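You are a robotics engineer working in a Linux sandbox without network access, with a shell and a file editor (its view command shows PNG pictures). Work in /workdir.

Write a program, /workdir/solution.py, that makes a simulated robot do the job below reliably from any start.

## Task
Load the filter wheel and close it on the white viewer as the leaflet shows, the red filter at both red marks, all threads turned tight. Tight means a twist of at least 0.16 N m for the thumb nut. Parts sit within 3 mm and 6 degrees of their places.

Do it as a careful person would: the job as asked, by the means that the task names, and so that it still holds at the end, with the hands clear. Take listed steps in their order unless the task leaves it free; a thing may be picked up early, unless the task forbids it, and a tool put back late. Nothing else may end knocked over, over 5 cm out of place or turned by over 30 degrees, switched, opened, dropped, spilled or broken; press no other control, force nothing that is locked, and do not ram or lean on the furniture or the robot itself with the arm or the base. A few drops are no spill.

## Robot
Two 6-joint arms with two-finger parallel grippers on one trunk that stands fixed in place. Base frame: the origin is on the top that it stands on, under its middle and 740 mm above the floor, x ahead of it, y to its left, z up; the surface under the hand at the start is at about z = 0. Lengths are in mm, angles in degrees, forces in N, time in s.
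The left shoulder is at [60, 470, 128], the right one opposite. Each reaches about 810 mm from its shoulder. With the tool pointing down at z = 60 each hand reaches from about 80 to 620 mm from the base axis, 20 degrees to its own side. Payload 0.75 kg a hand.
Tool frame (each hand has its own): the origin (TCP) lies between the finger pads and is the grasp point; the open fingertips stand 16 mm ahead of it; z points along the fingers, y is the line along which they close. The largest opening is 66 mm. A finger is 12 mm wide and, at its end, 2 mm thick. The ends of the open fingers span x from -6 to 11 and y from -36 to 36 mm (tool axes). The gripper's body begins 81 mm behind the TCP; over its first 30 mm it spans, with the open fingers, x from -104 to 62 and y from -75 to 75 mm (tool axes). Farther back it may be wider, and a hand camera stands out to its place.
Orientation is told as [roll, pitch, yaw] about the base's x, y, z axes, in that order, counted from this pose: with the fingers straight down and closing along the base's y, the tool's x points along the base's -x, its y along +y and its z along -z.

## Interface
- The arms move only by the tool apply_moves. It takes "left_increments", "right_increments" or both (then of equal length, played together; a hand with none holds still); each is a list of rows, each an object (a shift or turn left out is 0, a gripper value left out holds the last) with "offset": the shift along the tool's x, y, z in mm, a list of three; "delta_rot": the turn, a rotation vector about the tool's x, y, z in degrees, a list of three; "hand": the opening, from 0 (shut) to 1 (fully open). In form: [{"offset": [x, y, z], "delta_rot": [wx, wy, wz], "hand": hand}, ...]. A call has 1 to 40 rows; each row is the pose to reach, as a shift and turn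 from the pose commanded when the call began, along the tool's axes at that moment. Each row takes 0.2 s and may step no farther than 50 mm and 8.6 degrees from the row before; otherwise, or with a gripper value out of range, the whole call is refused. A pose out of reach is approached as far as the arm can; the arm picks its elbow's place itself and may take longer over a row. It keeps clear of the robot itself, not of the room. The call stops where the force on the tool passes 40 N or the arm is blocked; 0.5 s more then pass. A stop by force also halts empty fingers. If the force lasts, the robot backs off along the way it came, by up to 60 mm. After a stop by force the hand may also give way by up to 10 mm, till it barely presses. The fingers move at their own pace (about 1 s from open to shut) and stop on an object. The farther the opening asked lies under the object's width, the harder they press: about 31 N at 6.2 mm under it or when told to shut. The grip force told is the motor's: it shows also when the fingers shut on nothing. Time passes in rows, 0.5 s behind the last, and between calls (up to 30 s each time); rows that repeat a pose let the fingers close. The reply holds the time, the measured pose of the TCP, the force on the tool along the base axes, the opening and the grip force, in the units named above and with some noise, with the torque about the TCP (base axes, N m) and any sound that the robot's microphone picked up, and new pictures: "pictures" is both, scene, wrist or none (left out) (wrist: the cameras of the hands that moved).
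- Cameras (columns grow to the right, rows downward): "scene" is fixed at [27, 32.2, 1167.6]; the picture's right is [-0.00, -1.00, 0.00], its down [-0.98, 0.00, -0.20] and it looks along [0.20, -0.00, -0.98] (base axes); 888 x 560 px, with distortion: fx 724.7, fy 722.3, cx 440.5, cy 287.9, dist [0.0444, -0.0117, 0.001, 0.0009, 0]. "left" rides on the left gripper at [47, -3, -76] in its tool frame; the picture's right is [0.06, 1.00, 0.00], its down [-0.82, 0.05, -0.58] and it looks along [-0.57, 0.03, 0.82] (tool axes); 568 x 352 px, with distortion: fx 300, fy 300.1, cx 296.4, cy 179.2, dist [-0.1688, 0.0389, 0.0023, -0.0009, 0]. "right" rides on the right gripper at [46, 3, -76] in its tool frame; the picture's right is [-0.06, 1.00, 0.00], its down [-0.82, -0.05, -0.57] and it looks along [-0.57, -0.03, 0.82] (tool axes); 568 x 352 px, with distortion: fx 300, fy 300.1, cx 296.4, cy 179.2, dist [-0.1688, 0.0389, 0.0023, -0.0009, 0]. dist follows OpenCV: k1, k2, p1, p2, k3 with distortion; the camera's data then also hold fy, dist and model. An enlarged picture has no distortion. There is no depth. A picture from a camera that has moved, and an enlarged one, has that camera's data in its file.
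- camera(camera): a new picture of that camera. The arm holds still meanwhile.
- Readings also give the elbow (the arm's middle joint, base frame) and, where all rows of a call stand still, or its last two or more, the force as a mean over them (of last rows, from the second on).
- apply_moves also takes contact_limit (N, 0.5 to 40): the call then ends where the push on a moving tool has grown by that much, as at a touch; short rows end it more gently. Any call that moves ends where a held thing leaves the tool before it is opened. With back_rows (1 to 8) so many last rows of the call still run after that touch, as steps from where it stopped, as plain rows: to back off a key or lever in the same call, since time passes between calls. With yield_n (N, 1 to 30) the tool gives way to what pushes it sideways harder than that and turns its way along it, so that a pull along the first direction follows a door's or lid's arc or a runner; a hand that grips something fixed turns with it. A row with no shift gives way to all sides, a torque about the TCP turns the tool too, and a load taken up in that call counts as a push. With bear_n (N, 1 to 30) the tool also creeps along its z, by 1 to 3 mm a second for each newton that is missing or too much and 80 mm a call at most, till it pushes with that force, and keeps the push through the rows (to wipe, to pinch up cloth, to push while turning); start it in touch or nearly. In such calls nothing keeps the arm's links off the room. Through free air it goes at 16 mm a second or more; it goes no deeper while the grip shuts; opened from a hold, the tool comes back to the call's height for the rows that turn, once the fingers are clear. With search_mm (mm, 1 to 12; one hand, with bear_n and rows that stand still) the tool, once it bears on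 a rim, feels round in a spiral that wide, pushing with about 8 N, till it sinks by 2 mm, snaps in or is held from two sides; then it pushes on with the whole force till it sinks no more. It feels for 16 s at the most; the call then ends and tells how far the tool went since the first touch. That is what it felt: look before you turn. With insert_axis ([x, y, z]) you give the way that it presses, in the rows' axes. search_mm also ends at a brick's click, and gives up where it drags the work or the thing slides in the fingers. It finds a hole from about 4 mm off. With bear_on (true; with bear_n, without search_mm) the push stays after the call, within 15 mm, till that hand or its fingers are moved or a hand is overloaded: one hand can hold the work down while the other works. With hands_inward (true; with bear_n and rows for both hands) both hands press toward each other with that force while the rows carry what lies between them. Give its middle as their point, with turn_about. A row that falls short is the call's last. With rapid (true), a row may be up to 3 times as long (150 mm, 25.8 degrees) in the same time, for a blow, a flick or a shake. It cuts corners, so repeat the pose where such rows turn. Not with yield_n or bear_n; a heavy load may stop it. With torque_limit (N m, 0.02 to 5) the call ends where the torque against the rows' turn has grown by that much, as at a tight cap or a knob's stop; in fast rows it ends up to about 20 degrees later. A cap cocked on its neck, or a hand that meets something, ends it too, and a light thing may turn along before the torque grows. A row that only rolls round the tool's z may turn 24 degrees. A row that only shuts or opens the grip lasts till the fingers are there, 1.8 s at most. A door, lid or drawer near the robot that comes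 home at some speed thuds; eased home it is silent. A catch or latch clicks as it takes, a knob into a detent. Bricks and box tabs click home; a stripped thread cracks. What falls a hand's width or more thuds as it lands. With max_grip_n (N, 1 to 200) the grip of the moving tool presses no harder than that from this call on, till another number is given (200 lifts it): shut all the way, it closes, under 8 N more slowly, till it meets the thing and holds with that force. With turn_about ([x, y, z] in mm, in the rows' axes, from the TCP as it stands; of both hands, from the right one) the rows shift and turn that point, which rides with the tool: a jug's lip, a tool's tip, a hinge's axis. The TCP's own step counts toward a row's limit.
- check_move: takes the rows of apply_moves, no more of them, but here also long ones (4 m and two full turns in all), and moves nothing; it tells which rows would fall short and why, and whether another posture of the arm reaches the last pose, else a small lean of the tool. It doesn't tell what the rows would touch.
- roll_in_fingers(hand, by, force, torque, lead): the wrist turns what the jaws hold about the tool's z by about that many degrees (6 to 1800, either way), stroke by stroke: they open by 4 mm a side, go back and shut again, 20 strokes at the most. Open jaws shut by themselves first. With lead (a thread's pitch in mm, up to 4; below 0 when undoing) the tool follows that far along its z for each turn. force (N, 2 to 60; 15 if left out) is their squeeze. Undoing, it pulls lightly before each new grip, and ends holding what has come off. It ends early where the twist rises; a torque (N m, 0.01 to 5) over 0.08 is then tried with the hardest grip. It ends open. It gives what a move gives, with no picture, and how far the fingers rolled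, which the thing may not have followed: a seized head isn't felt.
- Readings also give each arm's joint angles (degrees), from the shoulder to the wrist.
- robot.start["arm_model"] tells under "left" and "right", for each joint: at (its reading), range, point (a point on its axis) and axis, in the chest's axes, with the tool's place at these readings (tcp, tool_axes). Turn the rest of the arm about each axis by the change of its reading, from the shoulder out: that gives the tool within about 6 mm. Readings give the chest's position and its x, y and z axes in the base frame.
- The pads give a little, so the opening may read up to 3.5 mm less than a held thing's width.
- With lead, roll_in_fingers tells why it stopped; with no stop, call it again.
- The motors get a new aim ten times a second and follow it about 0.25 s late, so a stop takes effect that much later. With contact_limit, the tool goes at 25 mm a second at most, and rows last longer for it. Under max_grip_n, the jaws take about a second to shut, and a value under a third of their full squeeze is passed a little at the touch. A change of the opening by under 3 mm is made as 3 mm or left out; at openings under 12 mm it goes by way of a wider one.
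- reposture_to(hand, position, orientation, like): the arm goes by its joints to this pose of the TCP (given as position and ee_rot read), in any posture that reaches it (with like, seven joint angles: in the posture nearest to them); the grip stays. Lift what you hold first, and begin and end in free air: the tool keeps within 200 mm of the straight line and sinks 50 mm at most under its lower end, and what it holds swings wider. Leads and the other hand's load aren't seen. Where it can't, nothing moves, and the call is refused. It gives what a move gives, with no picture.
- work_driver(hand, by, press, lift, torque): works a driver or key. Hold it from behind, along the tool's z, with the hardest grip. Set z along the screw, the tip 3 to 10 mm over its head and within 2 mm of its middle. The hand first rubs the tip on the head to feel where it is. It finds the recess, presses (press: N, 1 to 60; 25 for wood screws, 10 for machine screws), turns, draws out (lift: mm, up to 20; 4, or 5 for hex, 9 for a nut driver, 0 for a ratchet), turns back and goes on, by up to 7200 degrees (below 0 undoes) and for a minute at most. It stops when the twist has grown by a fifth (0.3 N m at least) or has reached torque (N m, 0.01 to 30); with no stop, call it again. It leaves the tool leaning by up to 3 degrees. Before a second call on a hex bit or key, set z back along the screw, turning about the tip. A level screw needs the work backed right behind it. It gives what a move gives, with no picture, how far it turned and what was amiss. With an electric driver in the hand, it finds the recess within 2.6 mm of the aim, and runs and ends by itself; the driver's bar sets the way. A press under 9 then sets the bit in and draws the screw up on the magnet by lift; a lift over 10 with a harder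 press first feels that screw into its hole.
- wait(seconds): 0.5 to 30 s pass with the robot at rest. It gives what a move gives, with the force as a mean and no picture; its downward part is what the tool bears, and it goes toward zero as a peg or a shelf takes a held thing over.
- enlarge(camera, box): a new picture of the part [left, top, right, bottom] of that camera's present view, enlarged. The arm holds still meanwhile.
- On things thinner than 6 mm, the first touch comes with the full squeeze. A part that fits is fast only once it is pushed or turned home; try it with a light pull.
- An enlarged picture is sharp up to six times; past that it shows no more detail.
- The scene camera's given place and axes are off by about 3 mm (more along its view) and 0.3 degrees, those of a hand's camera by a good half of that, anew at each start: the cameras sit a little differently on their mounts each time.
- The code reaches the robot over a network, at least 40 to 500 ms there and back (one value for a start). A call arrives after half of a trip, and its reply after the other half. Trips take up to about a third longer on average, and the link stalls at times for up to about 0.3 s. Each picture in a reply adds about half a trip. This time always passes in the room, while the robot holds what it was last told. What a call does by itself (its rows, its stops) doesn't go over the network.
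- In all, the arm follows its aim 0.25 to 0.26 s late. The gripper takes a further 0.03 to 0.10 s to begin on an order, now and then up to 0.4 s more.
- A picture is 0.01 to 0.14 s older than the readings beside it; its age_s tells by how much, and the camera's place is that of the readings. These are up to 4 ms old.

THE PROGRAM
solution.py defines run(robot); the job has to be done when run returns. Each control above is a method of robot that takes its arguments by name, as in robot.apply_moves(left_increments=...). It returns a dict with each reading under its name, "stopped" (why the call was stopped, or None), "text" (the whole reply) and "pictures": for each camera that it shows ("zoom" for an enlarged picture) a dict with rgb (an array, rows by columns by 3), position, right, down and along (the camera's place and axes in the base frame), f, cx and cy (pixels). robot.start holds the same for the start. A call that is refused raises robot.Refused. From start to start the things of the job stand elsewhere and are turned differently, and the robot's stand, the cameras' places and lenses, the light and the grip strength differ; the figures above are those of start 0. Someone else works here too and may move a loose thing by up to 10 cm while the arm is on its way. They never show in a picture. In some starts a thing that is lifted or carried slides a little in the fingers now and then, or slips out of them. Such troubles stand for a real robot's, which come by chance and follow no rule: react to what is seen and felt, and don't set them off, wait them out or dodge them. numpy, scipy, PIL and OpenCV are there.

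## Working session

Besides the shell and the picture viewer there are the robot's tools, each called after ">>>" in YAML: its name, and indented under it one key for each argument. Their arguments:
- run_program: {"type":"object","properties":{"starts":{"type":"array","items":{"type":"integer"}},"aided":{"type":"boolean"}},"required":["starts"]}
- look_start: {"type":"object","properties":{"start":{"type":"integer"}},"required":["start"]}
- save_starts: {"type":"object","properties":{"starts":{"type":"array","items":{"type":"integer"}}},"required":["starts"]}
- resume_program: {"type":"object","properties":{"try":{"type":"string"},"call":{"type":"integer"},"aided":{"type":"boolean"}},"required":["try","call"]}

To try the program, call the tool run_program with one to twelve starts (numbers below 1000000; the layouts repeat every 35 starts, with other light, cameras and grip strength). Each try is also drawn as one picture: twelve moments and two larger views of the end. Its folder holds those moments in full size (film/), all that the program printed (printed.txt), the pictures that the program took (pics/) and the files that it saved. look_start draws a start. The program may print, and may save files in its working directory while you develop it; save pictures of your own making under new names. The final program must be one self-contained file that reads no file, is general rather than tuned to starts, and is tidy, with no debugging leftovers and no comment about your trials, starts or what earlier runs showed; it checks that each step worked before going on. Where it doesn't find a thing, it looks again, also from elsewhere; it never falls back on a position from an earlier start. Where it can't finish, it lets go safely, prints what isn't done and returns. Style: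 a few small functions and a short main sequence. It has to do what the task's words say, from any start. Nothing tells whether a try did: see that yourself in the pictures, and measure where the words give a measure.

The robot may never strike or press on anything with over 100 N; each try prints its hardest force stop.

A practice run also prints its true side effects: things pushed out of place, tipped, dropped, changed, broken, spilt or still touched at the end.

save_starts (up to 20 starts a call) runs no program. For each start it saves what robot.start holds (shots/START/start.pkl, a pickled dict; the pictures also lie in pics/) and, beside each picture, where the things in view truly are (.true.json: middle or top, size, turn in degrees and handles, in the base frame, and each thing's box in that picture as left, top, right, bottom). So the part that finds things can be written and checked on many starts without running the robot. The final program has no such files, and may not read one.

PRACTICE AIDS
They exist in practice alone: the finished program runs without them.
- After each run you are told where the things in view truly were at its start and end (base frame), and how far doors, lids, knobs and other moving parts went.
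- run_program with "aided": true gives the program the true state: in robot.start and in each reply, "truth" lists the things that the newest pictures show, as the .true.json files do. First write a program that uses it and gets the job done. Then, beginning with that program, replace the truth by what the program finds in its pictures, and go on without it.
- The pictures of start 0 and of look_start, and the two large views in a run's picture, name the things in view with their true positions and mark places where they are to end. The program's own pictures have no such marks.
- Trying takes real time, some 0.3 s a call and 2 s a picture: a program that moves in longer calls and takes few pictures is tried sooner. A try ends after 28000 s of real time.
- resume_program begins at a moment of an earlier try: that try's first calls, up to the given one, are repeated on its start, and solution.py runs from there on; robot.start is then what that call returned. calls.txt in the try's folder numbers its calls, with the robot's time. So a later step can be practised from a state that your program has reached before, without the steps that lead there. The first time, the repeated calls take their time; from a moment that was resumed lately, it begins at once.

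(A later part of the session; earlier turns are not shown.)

>>> run_program:
  starts: [144,145,146,147,148,149,150,151,152,153,154,155]

```text
start 144: the program ran to its end; ended at 627 s after 382 calls; force stops 0; side effects: none; picture: runs/043_start144/film.png
truly, at the start (base frame, mm): filter viewer middle [285.0, 24.0, 44.0], turned -87.0 degrees; filter wheel middle [329.0, 223.0, 15.0], turned 94.0 degrees; red filter middle [42.0, -285.0, 8.0], turned 142.0 degrees; yellow filter middle [16.0, 139.0, 8.0], turned -111.0 degrees; blue filter middle [97.0, 297.0, 8.0], turned -5.0 degrees; orange filter middle [394.0, -424.0, 8.0], turned -45.0 degrees; green filter middle [234.0, -187.0, 8.0], turned 24.0 degrees; purple filter middle [237.0, -289.0, 8.0], turned -96.0 degrees; wheel cover middle [359.0, -215.0, 8.0], turned 91.0 degrees; thumb nut middle [430.0, 49.0, 9.0], turned -93.0 degrees; leaflet middle [564.0, 0.0, 133.0], turned -90.0 degrees
truly, at the end (base frame, mm): filter viewer middle [285.0, 24.0, 44.0], turned -87.0 degrees; filter wheel middle [285.0, 25.0, 57.0], turned -88.0 degrees; red filter middle [234.0, 22.0, 53.0], turned 29.0 degrees; yellow filter middle [261.0, -22.0, 53.0], turned -121.0 degrees; blue filter middle [313.0, -19.0, 53.0], turned 144.0 degrees; orange filter middle [338.0, 27.0, 53.0], turned -14.0 degrees; green filter middle [310.0, 71.0, 53.0], turned 28.0 degrees; purple filter middle [257.0, 69.0, 53.0], turned -55.0 degrees; wheel cover middle [286.0, 25.0, 68.0], turned 154.0 degrees; thumb nut middle [285.0, 24.0, 86.0], turned 1.0 degrees

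start 145: the program ran to its end; ended at 659 s after 441 calls; force stops 0; side effects: none; picture: runs/043_start145/film.png
truly, at the start (base frame, mm): filter viewer middle [276.0, -7.0, 44.0], turned -7.0 degrees; filter wheel middle [241.0, 248.0, 15.0], turned 124.0 degrees; red filter middle [108.0, -338.0, 8.0], turned -107.0 degrees; yellow filter middle [209.0, 429.0, 8.0], turned 156.0 degrees; blue filter middle [475.0, 307.0, 8.0], turned -99.0 degrees; orange filter middle [343.0, -448.0, 8.0], turned -42.0 degrees; green filter middle [120.0, -173.0, 8.0], turned 112.0 degrees; purple filter middle [23.0, -112.0, 8.0], turned -59.0 degrees; wheel cover middle [313.0, -249.0, 8.0], turned -153.0 degrees; thumb nut middle [405.0, 244.0, 9.0], turned -2.0 degrees; leaflet middle [564.0, 0.0, 133.0], turned -90.0 degrees
truly, at the end (base frame, mm): filter viewer middle [276.0, -7.0, 44.0], turned -7.0 degrees; filter wheel middle [276.0, -7.0, 57.0], turned -6.0 degrees; red filter middle [270.0, -58.0, 53.0], turned 9.0 degrees; yellow filter middle [318.0, -38.0, 53.0], turned -44.0 degrees; blue filter middle [323.0, 14.0, 53.0], turned -159.0 degrees; orange filter middle [282.0, 44.0, 53.0], turned 47.0 degrees; green filter middle [234.0, 24.0, 53.0], turned 77.0 degrees; purple filter middle [228.0, -28.0, 53.0], turned 106.0 degrees; wheel cover middle [276.0, -7.0, 68.0], turned -127.0 degrees; thumb nut middle [276.0, -7.0, 86.0], turned -27.0 degrees

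start 146: the program ran to its end; ended at 628 s after 389 calls; force stops 0; side effects: none; picture: runs/043_start146/film.png
truly, at the start (base frame, mm): filter viewer middle [345.0, -47.0, 44.0], turned -78.0 degrees; filter wheel middle [297.0, 240.0, 15.0], turned -169.0 degrees; red filter middle [172.0, -337.0, 8.0], turned 153.0 degrees; yellow filter middle [398.0, 463.0, 8.0], turned 127.0 degrees; blue filter middle [484.0, 368.0, 8.0], turned 15.0 degrees; orange filter middle [264.0, -352.0, 8.0], turned 99.0 degrees; green filter middle [140.0, -125.0, 8.0], turned -111.0 degrees; purple filter middle [191.0, -231.0, 8.0], turned -103.0 degrees; wheel cover middle [435.0, -279.0, 8.0], turned 18.0 degrees; thumb nut middle [235.0, 106.0, 9.0], turned 84.0 degrees; leaflet middle [589.0, 90.0, 133.0], turned -92.0 degrees
truly, at the end (base frame, mm): filter viewer middle [345.0, -47.0, 44.0], turned -78.0 degrees; filter wheel middle [345.0, -47.0, 57.0], turned -79.0 degrees; red filter middle [294.0, -57.0, 53.0], turned 142.0 degrees; yellow filter middle [329.0, -96.0, 53.0], turned 59.0 degrees; blue filter middle [379.0, -85.0, 53.0], turned -27.0 degrees; orange filter middle [396.0, -36.0, 53.0], turned 70.0 degrees; green filter middle [361.0, 3.0, 53.0], turned 163.0 degrees; purple filter middle [311.0, -8.0, 53.0], turned -84.0 degrees; wheel cover middle [345.0, -47.0, 68.0], turned 43.0 degrees; thumb nut middle [345.0, -47.0, 86.0], turned 53.0 degrees

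start 147: the program ran to its end; ended at 678 s after 417 calls; force stops 0; side effects: none; picture: runs/043_start147/film.png
truly, at the start (base frame, mm): filter viewer middle [367.0, 44.0, 44.0], turned -89.0 degrees; filter wheel middle [335.0, 231.0, 15.0], turned -90.0 degrees; red filter middle [189.0, -381.0, 8.0], turned 44.0 degrees; yellow filter middle [225.0, 392.0, 8.0], turned -159.0 degrees; blue filter middle [335.0, 408.0, 8.0], turned 124.0 degrees; orange filter middle [266.0, -389.0, 8.0], turned 46.0 degrees; green filter middle [186.0, 8.0, 8.0], turned -8.0 degrees; purple filter middle [173.0, -273.0, 8.0], turned -138.0 degrees; wheel cover middle [362.0, -202.0, 8.0], turned -115.0 degrees; thumb nut middle [468.0, 187.0, 9.0], turned -60.0 degrees; leaflet middle [610.0, 59.0, 133.0], turned -90.0 degrees
truly, at the end (base frame, mm): filter viewer middle [308.0, -4.0, 44.0], turned -92.0 degrees; filter wheel middle [308.0, -4.0, 57.0], turned -93.0 degrees; red filter middle [256.0, -2.0, 53.0], turned 128.0 degrees; yellow filter middle [280.0, -47.0, 53.0], turned 145.0 degrees; blue filter middle [332.0, -50.0, 53.0], turned 83.0 degrees; orange filter middle [360.0, -7.0, 53.0], turned 56.0 degrees; green filter middle [336.0, 40.0, 53.0], turned -128.0 degrees; purple filter middle [284.0, 42.0, 53.0], turned -131.0 degrees; wheel cover middle [308.0, -4.0, 68.0], turned -93.0 degrees; thumb nut middle [308.0, -4.0, 86.0], turned 22.0 degrees; large lens cell middle [390.0, -860.0, 10.0], turned -90.0 degrees

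start 148: the program ran to its end; ended at 603 s after 395 calls; force stops 0; side effects: none; picture: runs/043_start148/film.png
truly, at the start (base frame, mm): filter viewer middle [319.0, -42.0, 44.0], turned 81.0 degrees; filter wheel middle [319.0, 205.0, 15.0], turned -76.0 degrees; red filter middle [174.0, -375.0, 8.0], turned 87.0 degrees; yellow filter middle [178.0, 376.0, 8.0], turned -114.0 degrees; blue filter middle [293.0, 415.0, 8.0], turned -2.0 degrees; orange filter middle [366.0, -457.0, 8.0], turned -48.0 degrees; green filter middle [135.0, -199.0, 8.0], turned 105.0 degrees; purple filter middle [166.0, -302.0, 8.0], turned -83.0 degrees; wheel cover middle [365.0, -268.0, 8.0], turned 28.0 degrees; thumb nut middle [155.0, 147.0, 9.0], turned 62.0 degrees; leaflet middle [584.0, 67.0, 133.0], turned -91.0 degrees
truly, at the end (base frame, mm): filter viewer middle [318.0, -45.0, 44.0], turned 81.0 degrees; filter wheel middle [318.0, -45.0, 57.0], turned 81.0 degrees; red filter middle [369.0, -53.0, 53.0], turned 174.0 degrees; yellow filter middle [350.0, -5.0, 53.0], turned 9.0 degrees; blue filter middle [299.0, 4.0, 53.0], turned -53.0 degrees; orange filter middle [266.0, -37.0, 53.0], turned -30.0 degrees; green filter middle [285.0, -85.0, 53.0], turned 77.0 degrees; purple filter middle [336.0, -93.0, 53.0], turned -109.0 degrees; wheel cover middle [318.0, -44.0, 68.0], turned 81.0 degrees; thumb nut middle [318.0, -45.0, 86.0], turned -6.0 degrees

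start 149: the program ran to its end; ended at 569 s after 361 calls; force stops 0; side effects: none; picture: runs/043_start149/film.png
truly, at the start (base frame, mm): filter viewer middle [252.0, 45.0, 44.0], turned 160.0 degrees; filter wheel middle [222.0, 312.0, 15.0], turned -61.0 degrees; red filter middle [104.0, -273.0, 8.0], turned -2.0 degrees; yellow filter middle [248.0, 472.0, 8.0], turned 1.0 degrees; blue filter middle [472.0, 411.0, 8.0], turned 168.0 degrees; orange filter middle [240.0, -286.0, 8.0], turned -67.0 degrees; green filter middle [332.0, -136.0, 8.0], turned 120.0 degrees; purple filter middle [260.0, -195.0, 8.0], turned -61.0 degrees; wheel cover middle [457.0, -330.0, 8.0], turned 178.0 degrees; thumb nut middle [447.0, 92.0, 9.0], turned -145.0 degrees; leaflet middle [610.0, 34.0, 133.0], turned -90.0 degrees
truly, at the end (base frame, mm): filter viewer middle [252.0, 46.0, 44.0], turned 160.0 degrees; filter wheel middle [251.0, 46.0, 57.0], turned 160.0 degrees; red filter middle [269.0, 94.0, 53.0], turned -90.0 degrees; yellow filter middle [218.0, 85.0, 53.0], turned -71.0 degrees; blue filter middle [200.0, 37.0, 53.0], turned 133.0 degrees; orange filter middle [234.0, -4.0, 53.0], turned -40.0 degrees; green filter middle [285.0, 6.0, 53.0], turned 147.0 degrees; purple filter middle [302.0, 55.0, 53.0], turned -58.0 degrees; wheel cover middle [251.0, 45.0, 68.0], turned -80.0 degrees; thumb nut middle [252.0, 46.0, 86.0], turned -169.0 degrees; large lens cell middle [390.0, -860.0, 10.0], turned -90.0 degrees; aperture ring middle [270.0, -880.0, 9.0], turned -90.0 degrees

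start 150: the program ran to its end; ended at 661 s after 414 calls; force stops 0; side effects: none; picture: runs/043_start150/film.png
truly, at the start (base frame, mm): filter viewer middle [378.0, 31.0, 44.0], turned -178.0 degrees; filter wheel middle [331.0, 243.0, 15.0], turned -17.0 degrees; red filter middle [181.0, -311.0, 8.0], turned -70.0 degrees; yellow filter middle [303.0, 387.0, 8.0], turned 63.0 degrees; blue filter middle [410.0, 463.0, 8.0], turned -100.0 degrees; orange filter middle [230.0, -382.0, 8.0], turned 125.0 degrees; green filter middle [194.0, -100.0, 8.0], turned -56.0 degrees; purple filter middle [250.0, -213.0, 8.0], turned 95.0 degrees; wheel cover middle [409.0, -205.0, 8.0], turned -75.0 degrees; thumb nut middle [137.0, 211.0, 9.0], turned 14.0 degrees; leaflet middle [614.0, 50.0, 133.0], turned -90.0 degrees
truly, at the end (base frame, mm): filter viewer middle [378.0, 31.0, 44.0], turned -178.0 degrees; filter wheel middle [378.0, 31.0, 57.0], turned -178.0 degrees; red filter middle [377.0, 83.0, 53.0], turned -178.0 degrees; yellow filter middle [332.0, 56.0, 53.0], turned 24.0 degrees; blue filter middle [334.0, 4.0, 53.0], turned -119.0 degrees; orange filter middle [379.0, -21.0, 53.0], turned 163.0 degrees; green filter middle [424.0, 6.0, 53.0], turned -144.0 degrees; purple filter middle [422.0, 58.0, 53.0], turned 99.0 degrees; wheel cover middle [378.0, 31.0, 68.0], turned -58.0 degrees; thumb nut middle [378.0, 31.0, 86.0], turned 18.0 degrees; aperture ring middle [270.0, -880.0, 9.0], turned -90.0 degrees; large lens cell middle [390.0, -860.0, 10.0], turned -90.0 degrees

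start 151: the program ran to its end; ended at 561 s after 339 calls; force stops 0; side effects: none; picture: runs/043_start151/film.png
truly, at the start (base frame, mm): filter viewer middle [307.0, -29.0, 44.0], turned -103.0 degrees; filter wheel middle [386.0, 197.0, 15.0], turned 166.0 degrees; red filter middle [230.0, -461.0, 8.0], turned 61.0 degrees; yellow filter middle [156.0, 204.0, 8.0], turned -85.0 degrees; blue filter middle [180.0, 371.0, 8.0], turned -114.0 degrees; orange filter middle [323.0, -476.0, 8.0], turned 4.0 degrees; green filter middle [316.0, -179.0, 8.0], turned 127.0 degrees; purple filter middle [70.0, -212.0, 8.0], turned -30.0 degrees; wheel cover middle [394.0, -320.0, 8.0], turned -175.0 degrees; thumb nut middle [464.0, -178.0, 9.0], turned 144.0 degrees; leaflet middle [614.0, -50.0, 133.0], turned -90.0 degrees
truly, at the end (base frame, mm): filter viewer middle [307.0, -29.0, 44.0], turned -103.0 degrees; filter wheel middle [308.0, -29.0, 57.0], turned -104.0 degrees; red filter middle [257.0, -16.0, 53.0], turned 52.0 degrees; yellow filter middle [272.0, -66.0, 53.0], turned -80.0 degrees; blue filter middle [322.0, -78.0, 53.0], turned 9.0 degrees; orange filter middle [358.0, -41.0, 53.0], turned 20.0 degrees; green filter middle [343.0, 9.0, 53.0], turned 118.0 degrees; purple filter middle [293.0, 21.0, 53.0], turned -116.0 degrees; wheel cover middle [308.0, -28.0, 68.0], turned -164.0 degrees; thumb nut middle [307.0, -29.0, 86.0], turned 159.0 degrees

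start 152: the program ran to its end; ended at 603 s after 387 calls; force stops 0; side effects: none; picture: runs/043_start152/film.png
truly, at the start (base frame, mm): filter viewer middle [375.0, 38.0, 44.0], turned -84.0 degrees; filter wheel middle [239.0, 294.0, 15.0], turned -55.0 degrees; red filter middle [179.0, -388.0, 8.0], turned 28.0 degrees; yellow filter middle [216.0, 462.0, 8.0], turned 60.0 degrees; blue filter middle [328.0, 448.0, 8.0], turned -104.0 degrees; orange filter middle [428.0, -411.0, 8.0], turned 28.0 degrees; green filter middle [140.0, 28.0, 8.0], turned -145.0 degrees; purple filter middle [208.0, -84.0, 8.0], turned 46.0 degrees; wheel cover middle [391.0, -203.0, 8.0], turned 175.0 degrees; thumb nut middle [417.0, 305.0, 9.0], turned -133.0 degrees; leaflet middle [614.0, 51.0, 133.0], turned -90.0 degrees
truly, at the end (base frame, mm): filter viewer middle [374.0, 38.0, 44.0], turned -84.0 degrees; filter wheel middle [374.0, 39.0, 57.0], turned -84.0 degrees; red filter middle [323.0, 34.0, 53.0], turned 22.0 degrees; yellow filter middle [353.0, -9.0, 53.0], turned -58.0 degrees; blue filter middle [405.0, -4.0, 53.0], turned -149.0 degrees; orange filter middle [426.0, 44.0, 53.0], turned 64.0 degrees; green filter middle [396.0, 86.0, 53.0], turned -47.0 degrees; purple filter middle [344.0, 81.0, 53.0], turned 174.0 degrees; wheel cover middle [375.0, 39.0, 68.0], turned -144.0 degrees; thumb nut middle [374.0, 38.0, 86.0], turned -155.0 degrees; large lens cell middle [390.0, -860.0, 10.0], turned -90.0 degrees

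start 153: the program ran to its end; ended at 674 s after 392 calls; force stops 0; side effects: none; picture: runs/043_start153/film.png
truly, at the start (base frame, mm): filter viewer middle [343.0, 29.0, 44.0], turned 10.0 degrees; filter wheel middle [248.0, 236.0, 15.0], turned 81.0 degrees; red filter middle [193.0, -385.0, 8.0], turned -118.0 degrees; yellow filter middle [420.0, 327.0, 8.0], turned -99.0 degrees; blue filter middle [393.0, 499.0, 8.0], turned -69.0 degrees; orange filter middle [462.0, -330.0, 8.0], turned -105.0 degrees; green filter middle [102.0, 42.0, 8.0], turned 120.0 degrees; purple filter middle [140.0, -166.0, 8.0], turned 45.0 degrees; wheel cover middle [325.0, -201.0, 8.0], turned -87.0 degrees; thumb nut middle [183.0, 74.0, 9.0], turned 126.0 degrees; leaflet middle [614.0, 50.0, 133.0], turned -90.0 degrees
truly, at the end (base frame, mm): filter viewer middle [343.0, 29.0, 44.0], turned 10.0 degrees; filter wheel middle [343.0, 30.0, 57.0], turned 11.0 degrees; red filter middle [353.0, -22.0, 53.0], turned -102.0 degrees; yellow filter middle [392.0, 13.0, 53.0], turned -137.0 degrees; blue filter middle [383.0, 63.0, 53.0], turned -163.0 degrees; orange filter middle [334.0, 81.0, 53.0], turned -60.0 degrees; green filter middle [294.0, 47.0, 53.0], turned -151.0 degrees; purple filter middle [304.0, -4.0, 53.0], turned 9.0 degrees; wheel cover middle [343.0, 30.0, 68.0], turned -49.0 degrees; thumb nut middle [343.0, 29.0, 86.0], turned 159.0 degrees; aperture ring middle [270.0, -880.0, 9.0], turned -90.0 degrees; large lens cell middle [390.0, -860.0, 10.0], turned -90.0 degrees

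start 154: the program ran to its end; ended at 568 s after 368 calls; force stops 0; side effects: none; picture: runs/043_start154/film.png
truly, at the start (base frame, mm): filter viewer middle [299.0, -8.0, 44.0], turned 69.0 degrees; filter wheel middle [285.0, 261.0, 15.0], turned 174.0 degrees; red filter middle [256.0, -554.0, 8.0], turned -47.0 degrees; yellow filter middle [100.0, 317.0, 8.0], turned -11.0 degrees; blue filter middle [265.0, 457.0, 8.0], turned 99.0 degrees; orange filter middle [411.0, -464.0, 8.0], turned 92.0 degrees; green filter middle [275.0, -176.0, 8.0], turned 123.0 degrees; purple filter middle [168.0, -223.0, 8.0], turned 0.0 degrees; wheel cover middle [399.0, -273.0, 8.0], turned -2.0 degrees; thumb nut middle [565.0, 258.0, 9.0], turned -9.0 degrees; leaflet middle [614.0, -50.0, 133.0], turned -90.0 degrees
truly, at the end (base frame, mm): filter viewer middle [299.0, -8.0, 44.0], turned 69.0 degrees; filter wheel middle [299.0, -8.0, 57.0], turned 69.0 degrees; red filter middle [347.0, -26.0, 53.0], turned 89.0 degrees; yellow filter middle [338.0, 25.0, 53.0], turned 163.0 degrees; blue filter middle [290.0, 43.0, 53.0], turned 44.0 degrees; orange filter middle [250.0, 10.0, 53.0], turned 99.0 degrees; green filter middle [259.0, -40.0, 53.0], turned 139.0 degrees; purple filter middle [307.0, -59.0, 53.0], turned -55.0 degrees; wheel cover middle [299.0, -8.0, 68.0], turned 10.0 degrees; thumb nut middle [299.0, -8.0, 86.0], turned -118.0 degrees

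start 155: the program ran to its end; ended at 763 s after 473 calls; force stops 0; side effects: none; picture: runs/043_start155/film.png
truly, at the start (base frame, mm): filter viewer middle [355.0, 3.0, 44.0], turned -117.0 degrees; filter wheel middle [337.0, 274.0, 15.0], turned 168.0 degrees; red filter middle [226.0, -423.0, 8.0], turned 44.0 degrees; yellow filter middle [199.0, 488.0, 8.0], turned -75.0 degrees; blue filter middle [528.0, 498.0, 8.0], turned -104.0 degrees; orange filter middle [236.0, -357.0, 8.0], turned -82.0 degrees; green filter middle [169.0, -173.0, 8.0], turned 140.0 degrees; purple filter middle [172.0, -260.0, 8.0], turned -176.0 degrees; wheel cover middle [377.0, -280.0, 8.0], turned -176.0 degrees; thumb nut middle [95.0, 211.0, 9.0], turned -136.0 degrees; leaflet middle [614.0, 0.0, 133.0], turned -90.0 degrees
truly, at the end (base frame, mm): filter viewer middle [293.0, 52.0, 44.0], turned -115.0 degrees; filter wheel middle [293.0, 53.0, 57.0], turned -114.0 degrees; red filter middle [246.0, 74.0, 53.0], turned -14.0 degrees; yellow filter middle [251.0, 22.0, 53.0], turned 53.0 degrees; blue filter middle [298.0, 1.0, 53.0], turned -168.0 degrees; orange filter middle [340.0, 31.0, 53.0], turned -20.0 degrees; green filter middle [335.0, 83.0, 53.0], turned 122.0 degrees; purple filter middle [288.0, 104.0, 53.0], turned 161.0 degrees; wheel cover middle [293.0, 53.0, 68.0], turned -114.0 degrees; thumb nut middle [293.0, 52.0, 86.0], turned -43.0 degrees
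```

```bash
cd /workdir; cat dev/brief.sh; for d in runs/043_*; do echo "== $d $(cat $d/printed.txt | head -c 200)"; grep -h "TROUBLE\|DOUBT\|< lower False\|< release False\|< seated False\|< approach False\|< sight False\|waystation\|reaches\|STOPPED\|line_up False\|screw_on False" $d/log.txt | grep -v "seated False" | cut -c1-90; grep -A4 "> tighten" $d/log.txt >/dev/null; awk '/> tighten/{f=1} f&&/Mz/{for(i=1;i<=NF;i++) if($i=="Mz") printf "%s ", $(i+1)} END{print ""}' $d/log.txt; done
```

```text
#!/bin/bash
# usage: brief.sh runprefix
for d in runs/$1*; do echo "== $d"; awk '/> install/{f=1} f' $d/log.txt | grep -E "found|DOUBT|circle [a-z]+ [234]|TROUBLE|STOPPED.*(force|left the|blocked)|recover|(lower|approach|sight|release|line_up|screw_on) False|out of reach|waystation|Traceback|thud|crack" | sed -E 's/ +/ /g' | cut -c1-${2:-70} | uniq -f2 | head -${3:-14} | paste -sd'|' ; grep wheelyaw $d/log.txt | awk '{print $4}' | paste -sd' '; done
== runs/043_start144 
142 c88   > waystation yellow
608 c371    STOPPED stopped in row 19 (left hand): the torque grew by the amount asked; th
0.09 0.22 0.26 0.28 0.25 0.34 
== runs/043_start145 
95 c64   < approach False
179 c126   > waystation red
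206 c131    reaches False [  50.6   10.7  132.4   15.2   69.6 -167.2] "right hand would fa
206 c132    reaches False [  50.7   10.9  132.1   15.3   69.6 -167.1] "right hand would fa
206 c133    reaches False [  50.9   11.1  131.9   15.4   69.7 -167. ] "right hand would fa
269 c180   > waystation purple
643 c432    STOPPED stopped in row 20 (left hand): the torque grew by the amount asked; th
0.1 0.29 0.3 0.29 
== runs/043_start146 
399 c277    > waystation nut
611 c380    STOPPED stopped in row 18 (right hand): the torque grew by the amount asked; t
0.02 0.26 0.33 0.31 
== runs/043_start147 
58 c18   < sight False
61 c20   < sight False
443 c308   < lower False
660 c408    STOPPED stopped in row 20 (left hand): the torque grew by the amount asked; th
0.13 0.25 0.33 0.32 
== runs/043_start148 
220 c145   < approach False
370 c281    > waystation nut
437 c325    < lower False
587 c386    STOPPED stopped in row 18 (right hand): the torque grew by the amount asked; t
0.06 0.27 0.3 0.33 
== runs/043_start149 
554 c352    STOPPED stopped in row 18 (left hand): the torque grew by the amount asked; th
0.13 0.25 0.27 0.31 
== runs/043_start150 
100 c39    STOPPED stopped in row 1 (left hand): the held thing left the tool; the command
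100 c39    TROUBLE a move was stopped: stopped in row 1 (left hand): the held thing left t
577 c369    STOPPED stopped in row 7 (left hand): the held thing left the tool; the comman
577 c369    TROUBLE the nut slipped out of the fingers
646 c405    STOPPED stopped in row 10 (left hand): the torque grew by the amount asked; th
0.12 0.31 0.35 0.3 
== runs/043_start151 
190 c116   < approach False
544 c330    STOPPED stopped in row 20 (right hand): the torque grew by the amount asked; t
0.05 0.31 0.34 0.32 
== runs/043_start152 
157 c118   > waystation red
586 c377    STOPPED stopped in row 18 (left hand): the torque grew by the amount asked; th
0.12 0.21 0.27 0.27 0.31 
== runs/043_start153 
657 c383    STOPPED stopped in row 20 (left hand): the torque grew by the amount asked; th
0.04 0.27 0.36 0.36 
== runs/043_start154 
551 c359    STOPPED stopped in row 19 (left hand): the torque grew by the amount asked; th
0.02 0.27 0.35 0.36 
== runs/043_start155 
80 c25   < sight False
196 c119   > waystation yellow
274 c167    reaches False [   7.4    1.6  135.     8.4   57.2 -158.9] 'right hand would fa
274 c168    reaches False [   7.5    1.9  134.7    8.5   57.2 -158.9] 'right hand would fa
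274 c169    reaches False [   7.5    2.1  134.4    8.5   57.2 -158.8] 'right hand would fa
274 c170    reaches False [   7.6    2.4  134.1    8.5   57.2 -158.8] 'right hand would fa
324 c204     STOPPED stopped in row 8 (right hand): the held thing left the tool; the comm
324 c204     TROUBLE a move was stopped: stopped in row 8 (right hand): the held thing lef
324 c204    TROUBLE a move was stopped: stopped in row 8 (right hand): the held thing left
537 c368    > waystation nut
748 c464    STOPPED stopped in row 18 (left hand): the torque grew by the amount asked; th
0.04 0.23 0.26 0.31 
```

>>> run_program:
  starts: [156,157,158,159,160,161,162,163,164,165,166,167]

```text
start 156: the program ran to its end; ended at 570 s after 384 calls; force stops 0; side effects: none; picture: runs/044_start156/film.png
truly, at the start (base frame, mm): filter viewer middle [328.0, 82.0, 44.0], turned -85.0 degrees; filter wheel middle [225.0, 301.0, 15.0], turned -76.0 degrees; red filter middle [307.0, -364.0, 8.0], turned -80.0 degrees; yellow filter middle [209.0, 468.0, 8.0], turned -114.0 degrees; blue filter middle [496.0, 427.0, 8.0], turned 62.0 degrees; orange filter middle [493.0, -362.0, 8.0], turned 65.0 degrees; green filter middle [205.0, -86.0, 8.0], turned -114.0 degrees; purple filter middle [215.0, -307.0, 8.0], turned 145.0 degrees; wheel cover middle [364.0, -139.0, 8.0], turned 88.0 degrees; thumb nut middle [479.0, 307.0, 9.0], turned 154.0 degrees; leaflet middle [615.0, 13.0, 133.0], turned -90.0 degrees
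truly, at the end (base frame, mm): filter viewer middle [328.0, 82.0, 44.0], turned -85.0 degrees; filter wheel middle [328.0, 82.0, 57.0], turned -84.0 degrees; red filter middle [277.0, 77.0, 53.0], turned -36.0 degrees; yellow filter middle [307.0, 35.0, 53.0], turned 175.0 degrees; blue filter middle [359.0, 41.0, 53.0], turned 1.0 degrees; orange filter middle [380.0, 88.0, 53.0], turned 91.0 degrees; green filter middle [350.0, 130.0, 53.0], turned -47.0 degrees; purple filter middle [298.0, 124.0, 53.0], turned 76.0 degrees; wheel cover middle [328.0, 83.0, 68.0], turned 96.0 degrees; thumb nut middle [328.0, 82.0, 86.0], turned 120.0 degrees; aperture ring middle [270.0, -880.0, 9.0], turned -90.0 degrees; large lens cell middle [390.0, -860.0, 10.0], turned -90.0 degrees

start 157: the program ran to its end; ended at 662 s after 432 calls; force stops 0; side effects: none; picture: runs/044_start157/film.png
truly, at the start (base frame, mm): filter viewer middle [308.0, 50.0, 44.0], turned -109.0 degrees; filter wheel middle [231.0, 300.0, 15.0], turned 103.0 degrees; red filter middle [158.0, -308.0, 8.0], turned -42.0 degrees; yellow filter middle [212.0, 552.0, 8.0], turned 170.0 degrees; blue filter middle [324.0, 464.0, 8.0], turned 20.0 degrees; orange filter middle [402.0, -393.0, 8.0], turned -96.0 degrees; green filter middle [124.0, -164.0, 8.0], turned 57.0 degrees; purple filter middle [225.0, -291.0, 8.0], turned 2.0 degrees; wheel cover middle [388.0, -223.0, 8.0], turned -147.0 degrees; thumb nut middle [419.0, 257.0, 9.0], turned 18.0 degrees; leaflet middle [614.0, 50.0, 133.0], turned -90.0 degrees
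truly, at the end (base frame, mm): filter viewer middle [308.0, 50.0, 44.0], turned -109.0 degrees; filter wheel middle [308.0, 50.0, 57.0], turned -107.0 degrees; red filter middle [259.0, 66.0, 53.0], turned 21.0 degrees; yellow filter middle [270.0, 15.0, 53.0], turned 91.0 degrees; blue filter middle [319.0, 0.0, 53.0], turned -36.0 degrees; orange filter middle [357.0, 35.0, 53.0], turned -86.0 degrees; green filter middle [346.0, 85.0, 53.0], turned -29.0 degrees; purple filter middle [297.0, 101.0, 53.0], turned 25.0 degrees; wheel cover middle [308.0, 50.0, 68.0], turned -109.0 degrees; thumb nut middle [308.0, 50.0, 86.0], turned -5.0 degrees; aperture ring middle [270.0, -880.0, 9.0], turned -90.0 degrees; large lens cell middle [390.0, -860.0, 10.0], turned -90.0 degrees

start 158: the program ran to its end; ended at 712 s after 385 calls; force stops 0; side effects: none; picture: runs/044_start158/film.png
truly, at the start (base frame, mm): filter viewer middle [321.0, 19.0, 44.0], turned 6.0 degrees; filter wheel middle [353.0, 293.0, 15.0], turned -67.0 degrees; red filter middle [222.0, -427.0, 8.0], turned 128.0 degrees; yellow filter middle [200.0, 349.0, 8.0], turned 156.0 degrees; blue filter middle [197.0, 434.0, 8.0], turned -13.0 degrees; orange filter middle [452.0, -395.0, 8.0], turned 155.0 degrees; green filter middle [155.0, -35.0, 8.0], turned -42.0 degrees; purple filter middle [209.0, -157.0, 8.0], turned 15.0 degrees; wheel cover middle [358.0, -206.0, 8.0], turned 122.0 degrees; thumb nut middle [520.0, 348.0, 9.0], turned 142.0 degrees; leaflet middle [585.0, 11.0, 133.0], turned -92.0 degrees
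truly, at the end (base frame, mm): filter viewer middle [321.0, 19.0, 44.0], turned 6.0 degrees; filter wheel middle [321.0, 19.0, 57.0], turned 6.0 degrees; red filter middle [327.0, -33.0, 53.0], turned 170.0 degrees; yellow filter middle [369.0, -2.0, 53.0], turned 136.0 degrees; blue filter middle [363.0, 50.0, 53.0], turned 87.0 degrees; orange filter middle [316.0, 71.0, 53.0], turned -156.0 degrees; green filter middle [274.0, 40.0, 53.0], turned -76.0 degrees; purple filter middle [279.0, -12.0, 53.0], turned 18.0 degrees; wheel cover middle [321.0, 19.0, 68.0], turned 127.0 degrees; thumb nut middle [321.0, 19.0, 86.0], turned 100.0 degrees; aperture ring middle [270.0, -880.0, 9.0], turned -90.0 degrees; large lens cell middle [390.0, -860.0, 10.0], turned -90.0 degrees

start 159: the program ran to its end; ended at 572 s after 375 calls; force stops 0; side effects: none; picture: runs/044_start159/film.png
truly, at the start (base frame, mm): filter viewer middle [290.0, 50.0, 44.0], turned -90.0 degrees; filter wheel middle [250.0, 258.0, 15.0], turned 89.0 degrees; red filter middle [312.0, -298.0, 8.0], turned 72.0 degrees; yellow filter middle [258.0, 483.0, 8.0], turned -11.0 degrees; blue filter middle [404.0, 485.0, 8.0], turned -10.0 degrees; orange filter middle [451.0, -412.0, 8.0], turned -94.0 degrees; green filter middle [130.0, -104.0, 8.0], turned 31.0 degrees; purple filter middle [236.0, -299.0, 8.0], turned -10.0 degrees; wheel cover middle [287.0, -158.0, 8.0], turned -76.0 degrees; thumb nut middle [370.0, 386.0, 9.0], turned 39.0 degrees; leaflet middle [528.0, 56.0, 133.0], turned -93.0 degrees
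truly, at the end (base frame, mm): filter viewer middle [290.0, 50.0, 44.0], turned -90.0 degrees; filter wheel middle [290.0, 50.0, 57.0], turned -90.0 degrees; red filter middle [238.0, 50.0, 53.0], turned 69.0 degrees; yellow filter middle [264.0, 6.0, 53.0], turned -98.0 degrees; blue filter middle [316.0, 5.0, 53.0], turned -80.0 degrees; orange filter middle [342.0, 51.0, 53.0], turned -46.0 degrees; green filter middle [316.0, 95.0, 53.0], turned -54.0 degrees; purple filter middle [264.0, 95.0, 53.0], turned 26.0 degrees; wheel cover middle [290.0, 51.0, 68.0], turned -30.0 degrees; thumb nut middle [290.0, 50.0, 86.0], turned -7.0 degrees; large lens cell middle [340.0, -860.0, 10.0], turned -90.0 degrees; aperture ring middle [220.0, -880.0, 9.0], turned -90.0 degrees

start 160: the program ran to its end; ended at 719 s after 384 calls; force stops 0; side effects: none; picture: runs/044_start160/film.png
truly, at the start (base frame, mm): filter viewer middle [387.0, 59.0, 44.0], turned -91.0 degrees; filter wheel middle [308.0, 330.0, 15.0], turned -105.0 degrees; yellow filter middle [316.0, 555.0, 8.0], turned 55.0 degrees; blue filter middle [406.0, 481.0, 8.0], turned 93.0 degrees; orange filter middle [431.0, -419.0, 8.0], turned -166.0 degrees; green filter middle [149.0, -78.0, 8.0], turned 63.0 degrees; purple filter middle [263.0, -139.0, 8.0], turned 87.0 degrees; wheel cover middle [401.0, -209.0, 8.0], turned 167.0 degrees; thumb nut middle [144.0, 62.0, 9.0], turned -110.0 degrees; leaflet middle [614.0, 50.0, 133.0], turned -90.0 degrees
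truly, at the end (base frame, mm): filter viewer middle [387.0, 59.0, 44.0], turned -91.0 degrees; filter wheel middle [387.0, 59.0, 57.0], turned -91.0 degrees; red filter middle [335.0, 60.0, 53.0], turned 136.0 degrees; yellow filter middle [360.0, 15.0, 53.0], turned -56.0 degrees; blue filter middle [412.0, 14.0, 53.0], turned 47.0 degrees; orange filter middle [438.0, 58.0, 53.0], turned -140.0 degrees; green filter middle [414.0, 104.0, 53.0], turned 159.0 degrees; purple filter middle [362.0, 105.0, 53.0], turned 123.0 degrees; wheel cover middle [387.0, 60.0, 68.0], turned -151.0 degrees; thumb nut middle [387.0, 59.0, 86.0], turned -7.0 degrees; large lens cell middle [390.0, -860.0, 10.0], turned -90.0 degrees

start 161: the program ran to its end; ended at 602 s after 389 calls; force stops 0; side effects: none; picture: runs/044_start161/film.png
truly, at the start (base frame, mm): filter viewer middle [337.0, -27.0, 44.0], turned 170.0 degrees; filter wheel middle [314.0, 198.0, 15.0], turned -17.0 degrees; red filter middle [238.0, -502.0, 8.0], turned 63.0 degrees; yellow filter middle [172.0, 210.0, 8.0], turned -6.0 degrees; blue filter middle [286.0, 438.0, 8.0], turned 135.0 degrees; orange filter middle [408.0, -488.0, 8.0], turned 95.0 degrees; green filter middle [123.0, -122.0, 8.0], turned 139.0 degrees; purple filter middle [172.0, -311.0, 8.0], turned 14.0 degrees; wheel cover middle [376.0, -342.0, 8.0], turned -50.0 degrees; thumb nut middle [475.0, 197.0, 9.0], turned 108.0 degrees; leaflet middle [614.0, -50.0, 133.0], turned -90.0 degrees
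truly, at the end (base frame, mm): filter viewer middle [336.0, -27.0, 44.0], turned 170.0 degrees; filter wheel middle [336.0, -26.0, 57.0], turned 169.0 degrees; red filter middle [346.0, 25.0, 53.0], turned 168.0 degrees; yellow filter middle [297.0, 7.0, 53.0], turned -3.0 degrees; blue filter middle [287.0, -44.0, 53.0], turned 115.0 degrees; orange filter middle [326.0, -78.0, 53.0], turned 150.0 degrees; green filter middle [375.0, -60.0, 53.0], turned 35.0 degrees; purple filter middle [385.0, -9.0, 53.0], turned 29.0 degrees; wheel cover middle [336.0, -26.0, 68.0], turned -11.0 degrees; thumb nut middle [336.0, -27.0, 86.0], turned 20.0 degrees

start 162: the program ran to its end; ended at 695 s after 390 calls; force stops 0; side effects: none; picture: runs/044_start162/film.png
truly, at the start (base frame, mm): filter viewer middle [373.0, 11.0, 44.0], turned -111.0 degrees; filter wheel middle [361.0, 223.0, 15.0], turned -94.0 degrees; red filter middle [284.0, -385.0, 8.0], turned -162.0 degrees; yellow filter middle [118.0, 348.0, 8.0], turned 84.0 degrees; blue filter middle [393.0, 465.0, 8.0], turned 166.0 degrees; orange filter middle [403.0, -507.0, 8.0], turned -164.0 degrees; green filter middle [122.0, -176.0, 8.0], turned -102.0 degrees; purple filter middle [188.0, -114.0, 8.0], turned 167.0 degrees; wheel cover middle [470.0, -320.0, 8.0], turned 14.0 degrees; thumb nut middle [498.0, 381.0, 9.0], turned -127.0 degrees; leaflet middle [610.0, 59.0, 133.0], turned -88.0 degrees
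truly, at the end (base frame, mm): filter viewer middle [373.0, 11.0, 44.0], turned -111.0 degrees; filter wheel middle [373.0, 10.0, 57.0], turned -110.0 degrees; red filter middle [324.0, 28.0, 53.0], turned -150.0 degrees; yellow filter middle [333.0, -23.0, 53.0], turned -57.0 degrees; blue filter middle [382.0, -41.0, 53.0], turned 101.0 degrees; orange filter middle [422.0, -7.0, 53.0], turned -122.0 degrees; green filter middle [413.0, 44.0, 53.0], turned -169.0 degrees; purple filter middle [364.0, 62.0, 53.0], turned 137.0 degrees; wheel cover middle [373.0, 10.0, 68.0], turned 70.0 degrees; thumb nut middle [373.0, 11.0, 86.0], turned -178.0 degrees

start 163: the program ran to its end; ended at 635 s after 351 calls; force stops 0; side effects: none; picture: runs/044_start163/film.png
truly, at the start (base frame, mm): filter viewer middle [310.0, 22.0, 44.0], turned -178.0 degrees; filter wheel middle [344.0, 268.0, 15.0], turned -63.0 degrees; red filter middle [169.0, -332.0, 8.0], turned -136.0 degrees; yellow filter middle [380.0, 424.0, 8.0], turned 122.0 degrees; blue filter middle [251.0, 512.0, 8.0], turned -74.0 degrees; orange filter middle [448.0, -367.0, 8.0], turned 85.0 degrees; green filter middle [101.0, -8.0, 8.0], turned 84.0 degrees; purple filter middle [178.0, -121.0, 8.0], turned 143.0 degrees; wheel cover middle [377.0, -199.0, 8.0], turned -89.0 degrees; thumb nut middle [168.0, 162.0, 9.0], turned -75.0 degrees; leaflet middle [604.0, 113.0, 133.0], turned -86.0 degrees
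truly, at the end (base frame, mm): filter viewer middle [393.0, 1.0, 44.0], turned -174.0 degrees; filter wheel middle [393.0, 1.0, 57.0], turned -174.0 degrees; red filter middle [387.0, 53.0, 53.0], turned 108.0 degrees; yellow filter middle [345.0, 22.0, 53.0], turned 68.0 degrees; blue filter middle [351.0, -30.0, 53.0], turned -151.0 degrees; orange filter middle [399.0, -50.0, 53.0], turned 166.0 degrees; green filter middle [440.0, -19.0, 53.0], turned -3.0 degrees; purple filter middle [435.0, 32.0, 53.0], turned 122.0 degrees; wheel cover middle [393.0, 1.0, 68.0], turned -54.0 degrees; thumb nut middle [393.0, 1.0, 93.0], turned 121.0 degrees; aperture ring middle [270.0, -880.0, 9.0], turned -90.0 degrees; large lens cell middle [390.0, -860.0, 10.0], turned -90.0 degrees
Stopped, as the nut could not be put in its place. Not done: the thumb nut tight

start 164: the program ran to its end; ended at 643 s after 408 calls; force stops 0; side effects: none; picture: runs/044_start164/film.png
truly, at the start (base frame, mm): filter viewer middle [324.0, -59.0, 44.0], turned 41.0 degrees; filter wheel middle [353.0, 206.0, 15.0], turned -175.0 degrees; red filter middle [310.0, -299.0, 8.0], turned 13.0 degrees; yellow filter middle [277.0, 334.0, 8.0], turned 90.0 degrees; blue filter middle [217.0, 453.0, 8.0], turned -87.0 degrees; orange filter middle [347.0, -406.0, 8.0], turned -13.0 degrees; green filter middle [93.0, -172.0, 8.0], turned -60.0 degrees; purple filter middle [240.0, -236.0, 8.0], turned 141.0 degrees; wheel cover middle [475.0, -321.0, 8.0], turned 178.0 degrees; thumb nut middle [418.0, 361.0, 9.0], turned -119.0 degrees; leaflet middle [590.0, 32.0, 133.0], turned -91.0 degrees
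truly, at the end (base frame, mm): filter viewer middle [324.0, -59.0, 44.0], turned 41.0 degrees; filter wheel middle [324.0, -59.0, 57.0], turned 40.0 degrees; red filter middle [358.0, -99.0, 53.0], turned 61.0 degrees; yellow filter middle [375.0, -50.0, 53.0], turned 89.0 degrees; blue filter middle [342.0, -11.0, 53.0], turned -169.0 degrees; orange filter middle [290.0, -20.0, 53.0], turned 88.0 degrees; green filter middle [273.0, -68.0, 53.0], turned -144.0 degrees; purple filter middle [307.0, -108.0, 53.0], turned 150.0 degrees; wheel cover middle [325.0, -59.0, 68.0], turned -140.0 degrees; thumb nut middle [324.0, -59.0, 86.0], turned 165.0 degrees

start 165: the program ran to its end; ended at 498 s after 343 calls; force stops 0; side effects: none; picture: runs/044_start165/film.png
truly, at the start (base frame, mm): filter viewer middle [269.0, 36.0, 44.0], turned -12.0 degrees; filter wheel middle [246.0, 262.0, 15.0], turned -174.0 degrees; red filter middle [393.0, -388.0, 8.0], turned -99.0 degrees; yellow filter middle [251.0, 405.0, 8.0], turned -44.0 degrees; blue filter middle [371.0, 517.0, 8.0], turned -99.0 degrees; orange filter middle [312.0, -373.0, 8.0], turned -57.0 degrees; green filter middle [180.0, -124.0, 8.0], turned 113.0 degrees; purple filter middle [150.0, -346.0, 8.0], turned 7.0 degrees; wheel cover middle [383.0, -197.0, 8.0], turned -101.0 degrees; thumb nut middle [415.0, 224.0, 9.0], turned 16.0 degrees; leaflet middle [615.0, 70.0, 133.0], turned -90.0 degrees
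truly, at the end (base frame, mm): filter viewer middle [269.0, 36.0, 44.0], turned -12.0 degrees; filter wheel middle [270.0, 36.0, 57.0], turned -13.0 degrees; red filter middle [258.0, -15.0, 53.0], turned -55.0 degrees; yellow filter middle [308.0, 1.0, 53.0], turned -89.0 degrees; blue filter middle [320.0, 51.0, 53.0], turned -140.0 degrees; orange filter middle [282.0, 87.0, 53.0], turned -8.0 degrees; green filter middle [232.0, 72.0, 53.0], turned 100.0 degrees; purple filter middle [220.0, 21.0, 53.0], turned -9.0 degrees; wheel cover middle [270.0, 36.0, 68.0], turned -73.0 degrees; thumb nut middle [269.0, 36.0, 86.0], turned -19.0 degrees; aperture ring middle [270.0, -880.0, 9.0], turned -90.0 degrees; large lens cell middle [390.0, -860.0, 10.0], turned -90.0 degrees

start 166: the program ran to its end; ended at 752 s after 433 calls; force stops 0; side effects: none; picture: runs/044_start166/film.png
truly, at the start (base frame, mm): filter viewer middle [348.0, 22.0, 44.0], turned -80.0 degrees; filter wheel middle [257.0, 267.0, 15.0], turned -71.0 degrees; red filter middle [322.0, -423.0, 8.0], turned 49.0 degrees; yellow filter middle [324.0, 427.0, 8.0], turned 55.0 degrees; blue filter middle [504.0, 396.0, 8.0], turned -119.0 degrees; orange filter middle [525.0, -415.0, 8.0], turned -35.0 degrees; green filter middle [166.0, -46.0, 8.0], turned 95.0 degrees; purple filter middle [113.0, -322.0, 8.0], turned 160.0 degrees; wheel cover middle [384.0, -229.0, 8.0], turned -111.0 degrees; thumb nut middle [488.0, 262.0, 9.0], turned 156.0 degrees; leaflet middle [607.0, -29.0, 133.0], turned -88.0 degrees
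truly, at the end (base frame, mm): filter viewer middle [348.0, 22.0, 44.0], turned -80.0 degrees; filter wheel middle [348.0, 22.0, 57.0], turned -79.0 degrees; red filter middle [297.0, 12.0, 53.0], turned 80.0 degrees; yellow filter middle [331.0, -27.0, 53.0], turned -10.0 degrees; blue filter middle [382.0, -17.0, 53.0], turned -167.0 degrees; orange filter middle [399.0, 32.0, 53.0], turned 9.0 degrees; green filter middle [365.0, 71.0, 53.0], turned -158.0 degrees; purple filter middle [314.0, 61.0, 53.0], turned -31.0 degrees; wheel cover middle [348.0, 22.0, 68.0], turned -80.0 degrees; thumb nut middle [348.0, 22.0, 86.0], turned 103.0 degrees

start 167: the program ran to its end; ended at 561 s after 389 calls; force stops 0; side effects: none; picture: runs/044_start167/film.png
truly, at the start (base frame, mm): filter viewer middle [321.0, 77.0, 44.0], turned -87.0 degrees; filter wheel middle [225.0, 296.0, 15.0], turned 117.0 degrees; red filter middle [277.0, -424.0, 8.0], turned 32.0 degrees; yellow filter middle [278.0, 518.0, 8.0], turned 55.0 degrees; blue filter middle [409.0, 533.0, 8.0], turned 49.0 degrees; orange filter middle [512.0, -404.0, 8.0], turned 163.0 degrees; green filter middle [136.0, -148.0, 8.0], turned 100.0 degrees; purple filter middle [253.0, -348.0, 8.0], turned 114.0 degrees; wheel cover middle [329.0, -142.0, 8.0], turned -12.0 degrees; thumb nut middle [477.0, 356.0, 9.0], turned -86.0 degrees; leaflet middle [552.0, 100.0, 133.0], turned -86.0 degrees
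truly, at the end (base frame, mm): filter viewer middle [321.0, 77.0, 44.0], turned -87.0 degrees; filter wheel middle [321.0, 77.0, 57.0], turned -87.0 degrees; red filter middle [269.0, 75.0, 53.0], turned 81.0 degrees; yellow filter middle [297.0, 31.0, 53.0], turned -86.0 degrees; blue filter middle [349.0, 34.0, 53.0], turned 5.0 degrees; orange filter middle [373.0, 80.0, 53.0], turned -158.0 degrees; green filter middle [345.0, 124.0, 53.0], turned 6.0 degrees; purple filter middle [293.0, 121.0, 53.0], turned -85.0 degrees; wheel cover middle [321.0, 78.0, 68.0], turned 33.0 degrees; thumb nut middle [321.0, 77.0, 86.0], turned -77.0 degrees; large lens cell middle [340.0, -860.0, 10.0], turned -90.0 degrees; aperture ring middle [220.0, -880.0, 9.0], turned -90.0 degrees
```

```bash
cd /workdir; awk '/> install nut/{f=1} f' runs/044_start163/log.txt | grep -v "  mv " | cut -c1-150 | head -n 75; grep -n "found viewer" runs/044_start163/log.txt
```

```text
530 c305  > install nut viewer
530 c305   > screw_on nut viewer
530 c305    > waystation nut
530 c305    > sight left nut
559 c308     v116 nut 0.91/2/w0.79/b2 [ 0.3 -1.9  0.2 -0.1 -0.   2.2]
559 c308    < sight True
559 c308    > approach left nut
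562 c311     v117 nut 0.90/0/w0.76/b3 [ 0.4 -0.3 -0.1  0.1 -0.  -0.5]
562 c311     settle 0 [-0.1 -1.8 -0.8  0.2  0.  -0.4]
564 c313     v118 nut 0.92/0/w0.75/b3 [ 0.1 -0.3 -0.1  0.1 -0.   0.5]
564 c313     settle 0 [ 1.3  0.2 -1.4  0.1 -0.2  0.1]
564 c313    < approach True
564 c313    > pick_up left nut
564 c313     > clasp left nut
567 c314     width 28.9 q [-69.4  18.5 111.8  -0.9  51.   11. ]
569 c316     v119 nut 0.92/0/w0.52/b5 [ 0.2  0.4 -0.3  0.9  0.2  0. ]
572 c317    > carry nut viewer
572 c317     > sight left viewer
575 c319      v120 cov 0.91/2/w0.44/b4 [-0.   0.2  0.9  0.4  0.2 -0.1] | nut 0.91/0/w0.51/b1 [ 0.  -0.1 -0.2  0.1  0.   0. ] | red 0.00/0/w0.00/b1 | r
575 c319     < sight True
578 c320    > line_up nut viewer
578 c321     v121 nut 0.68/0/w0.38/b1 [-0.  -0.2 -0.1 -0.2  0.   0. ] | nut 0.74/0/w0.41/b4 [ 0.  -0.3  0.1 -1.1 -0.1 -0. ] | nut 0.74/0/w0.41/b6 [-0.
580 c323     v122 nut 0.68/0/w0.38/b1 [ 0.1 -0.1 -0.  -0.3 -0.1 -0. ] | nut 0.70/0/w0.39/b4 [ 0.1 -0.2  0.1 -1.  -0.1 -0. ] | nut 0.67/0/w0.37/b6 [ 0.
585 c327     v123 nut 0.65/0/w0.36/b1 [ 0.  -0.1 -0.  -0.2 -0.1  0. ] | nut 0.65/0/w0.36/b4 [ 0.1 -0.1  0.  -0.4 -0.2 -0. ] | nut 0.65/0/w0.36/b6 [ 0.
585 c327    < [ 0.3  0.5  2.5  0.  -0.4 -0.2] over 8.6
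585 c327    > lower nut viewer
588 c329     v124 nut 0.68/0/w0.37/b1 [-0.  -0.1  0.  -0.1  0.1 -0. ] | nut 0.68/0/w0.38/b4 [-0.1 -0.1 -0.1 -0.   0.2 -0. ] | nut 0.70/0/w0.39/b6 [-0.
588 c329     misfit nut [ 0.8 -0.3] [-0.7 -0.3 -0.4 -0.  -0.3 -0.3]
588 c329    < lower True
594 c330    roll 134.3 got 133.8 Mz 0.01 w 29.1 17.5 nutz 85.3
594 c330    > let_go left nut
602 c333    roll -300.2 got -300.0 Mz 0.0 w 60.1 0.1 nutz 84.8
602 c334    v125 cov 0.88/8/w0.42/b4 [-0.1  3.6 -0.7 -0.3  0.  -0.2] | nut 0.84/1/w0.68/b1 | vie 0.95/0/w0.07/b1 [-0.   0.1 -0.1  0.  -0.  -0. ]
604 c335    settle 1 [-0.3  0.7  0.9  0.2  0.3 -0.3]
604 c335    > clasp left nut
607 c336    width 29.2 q [ -54.    66.4   11.9   -0.7  102.2 -150.2]
610 c337    STOPPED stopped in row 7 (left hand): the held thing left the tool; the commanded pose is now the measured one
610 c337    TEXT stopped in row 7 (left hand): the held thing left the tool; the commanded pose is now the measured one
610 c337    roll 300.2 got 66.3 Mz -0.01 w 10.7 0.0 nutz 84.6
610 c337    TROUBLE the nut slipped out of the fingers
610 c337   > recover nut
613 c338   > screw_on nut viewer
613 c338    > sight left nut
614 c340     v126 nut 0.70/1/w0.58/b3 | nut 0.71/0/w0.59/b5 | nut 0.70/0/w0.58/b8 | cov 0.86/3/w0.57/b1 [-0.  -0.1  0.6 -0.2  0.2  0.3] | vie 0.98/2/w
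614 c340    < sight True
614 c340   < screw_on False
614 c340   > screw_on nut viewer
614 c340    > sight left nut
617 c342     v127 nut 0.75/0/w0.63/b2 | nut 0.73/0/w0.62/b5 | nut 0.75/0/w0.62/b8 | cov 0.83/2/w0.55/b1 [ 0.1  0.1  0.4 -0.1  0.1 -0.1] | vie 0.98/2/w
617 c342    < sight True
617 c342   < screw_on False
617 c342   > screw_on nut viewer
617 c342    > sight left nut
619 c344     v128 nut 0.74/0/w0.60/b2 | nut 0.75/0/w0.61/b5 | nut 0.75/0/w0.61/b8 | cov 0.84/1/w0.56/b1 [ 0.1  0.   0.1 -0.1  0.1 -0. ] | vie 0.99/1/w
619 c344    < sight True
619 c344   < screw_on False
619 c344   > screw_on nut viewer
619 c344    > sight left nut
622 c346     v129 nut 0.77/0/w0.63/b2 | nut 0.77/0/w0.63/b5 | nut 0.76/0/w0.64/b8 | cov 0.86/1/w0.56/b1 [-0.1  0.   0.2 -0.1  0.1  0. ] | vie 0.98/1/w
622 c346    < sight True
622 c346   < screw_on False
622 c346   > screw_on nut viewer
622 c346    > sight left nut
624 c348     v130 nut 0.78/0/w0.64/b2 | nut 0.79/0/w0.68/b5 | nut 0.81/0/w0.70/b8 | cov 0.85/1/w0.57/b1 [ 0.3  0.  -0.2 -0.   0.1  0.1] | vie 0.99/2/w
624 c348    < sight True
624 c348   < screw_on False
624 c348   > screw_on nut viewer
624 c348    > sight left nut
626 c350     v131 nut 0.93/4/w0.78/b2 | cov 0.85/33/w0.56/b1 [-1.4  0.2  2.  -0.2 -0.1  0. ] | cov 0.85/27/w0.56/b7 [-1.4  0.2  2.  -0.2 -0.1  0. ] | 
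626 c350    < sight True
626 c350   < screw_on False
626 c350   TROUBLE the nut could not be put in its place
36:52 c22  v19 found viewer [316.   24.1  -0. ] 92
44:77 c25    v20 found viewer [400.1   1.5   0. ] 96
```

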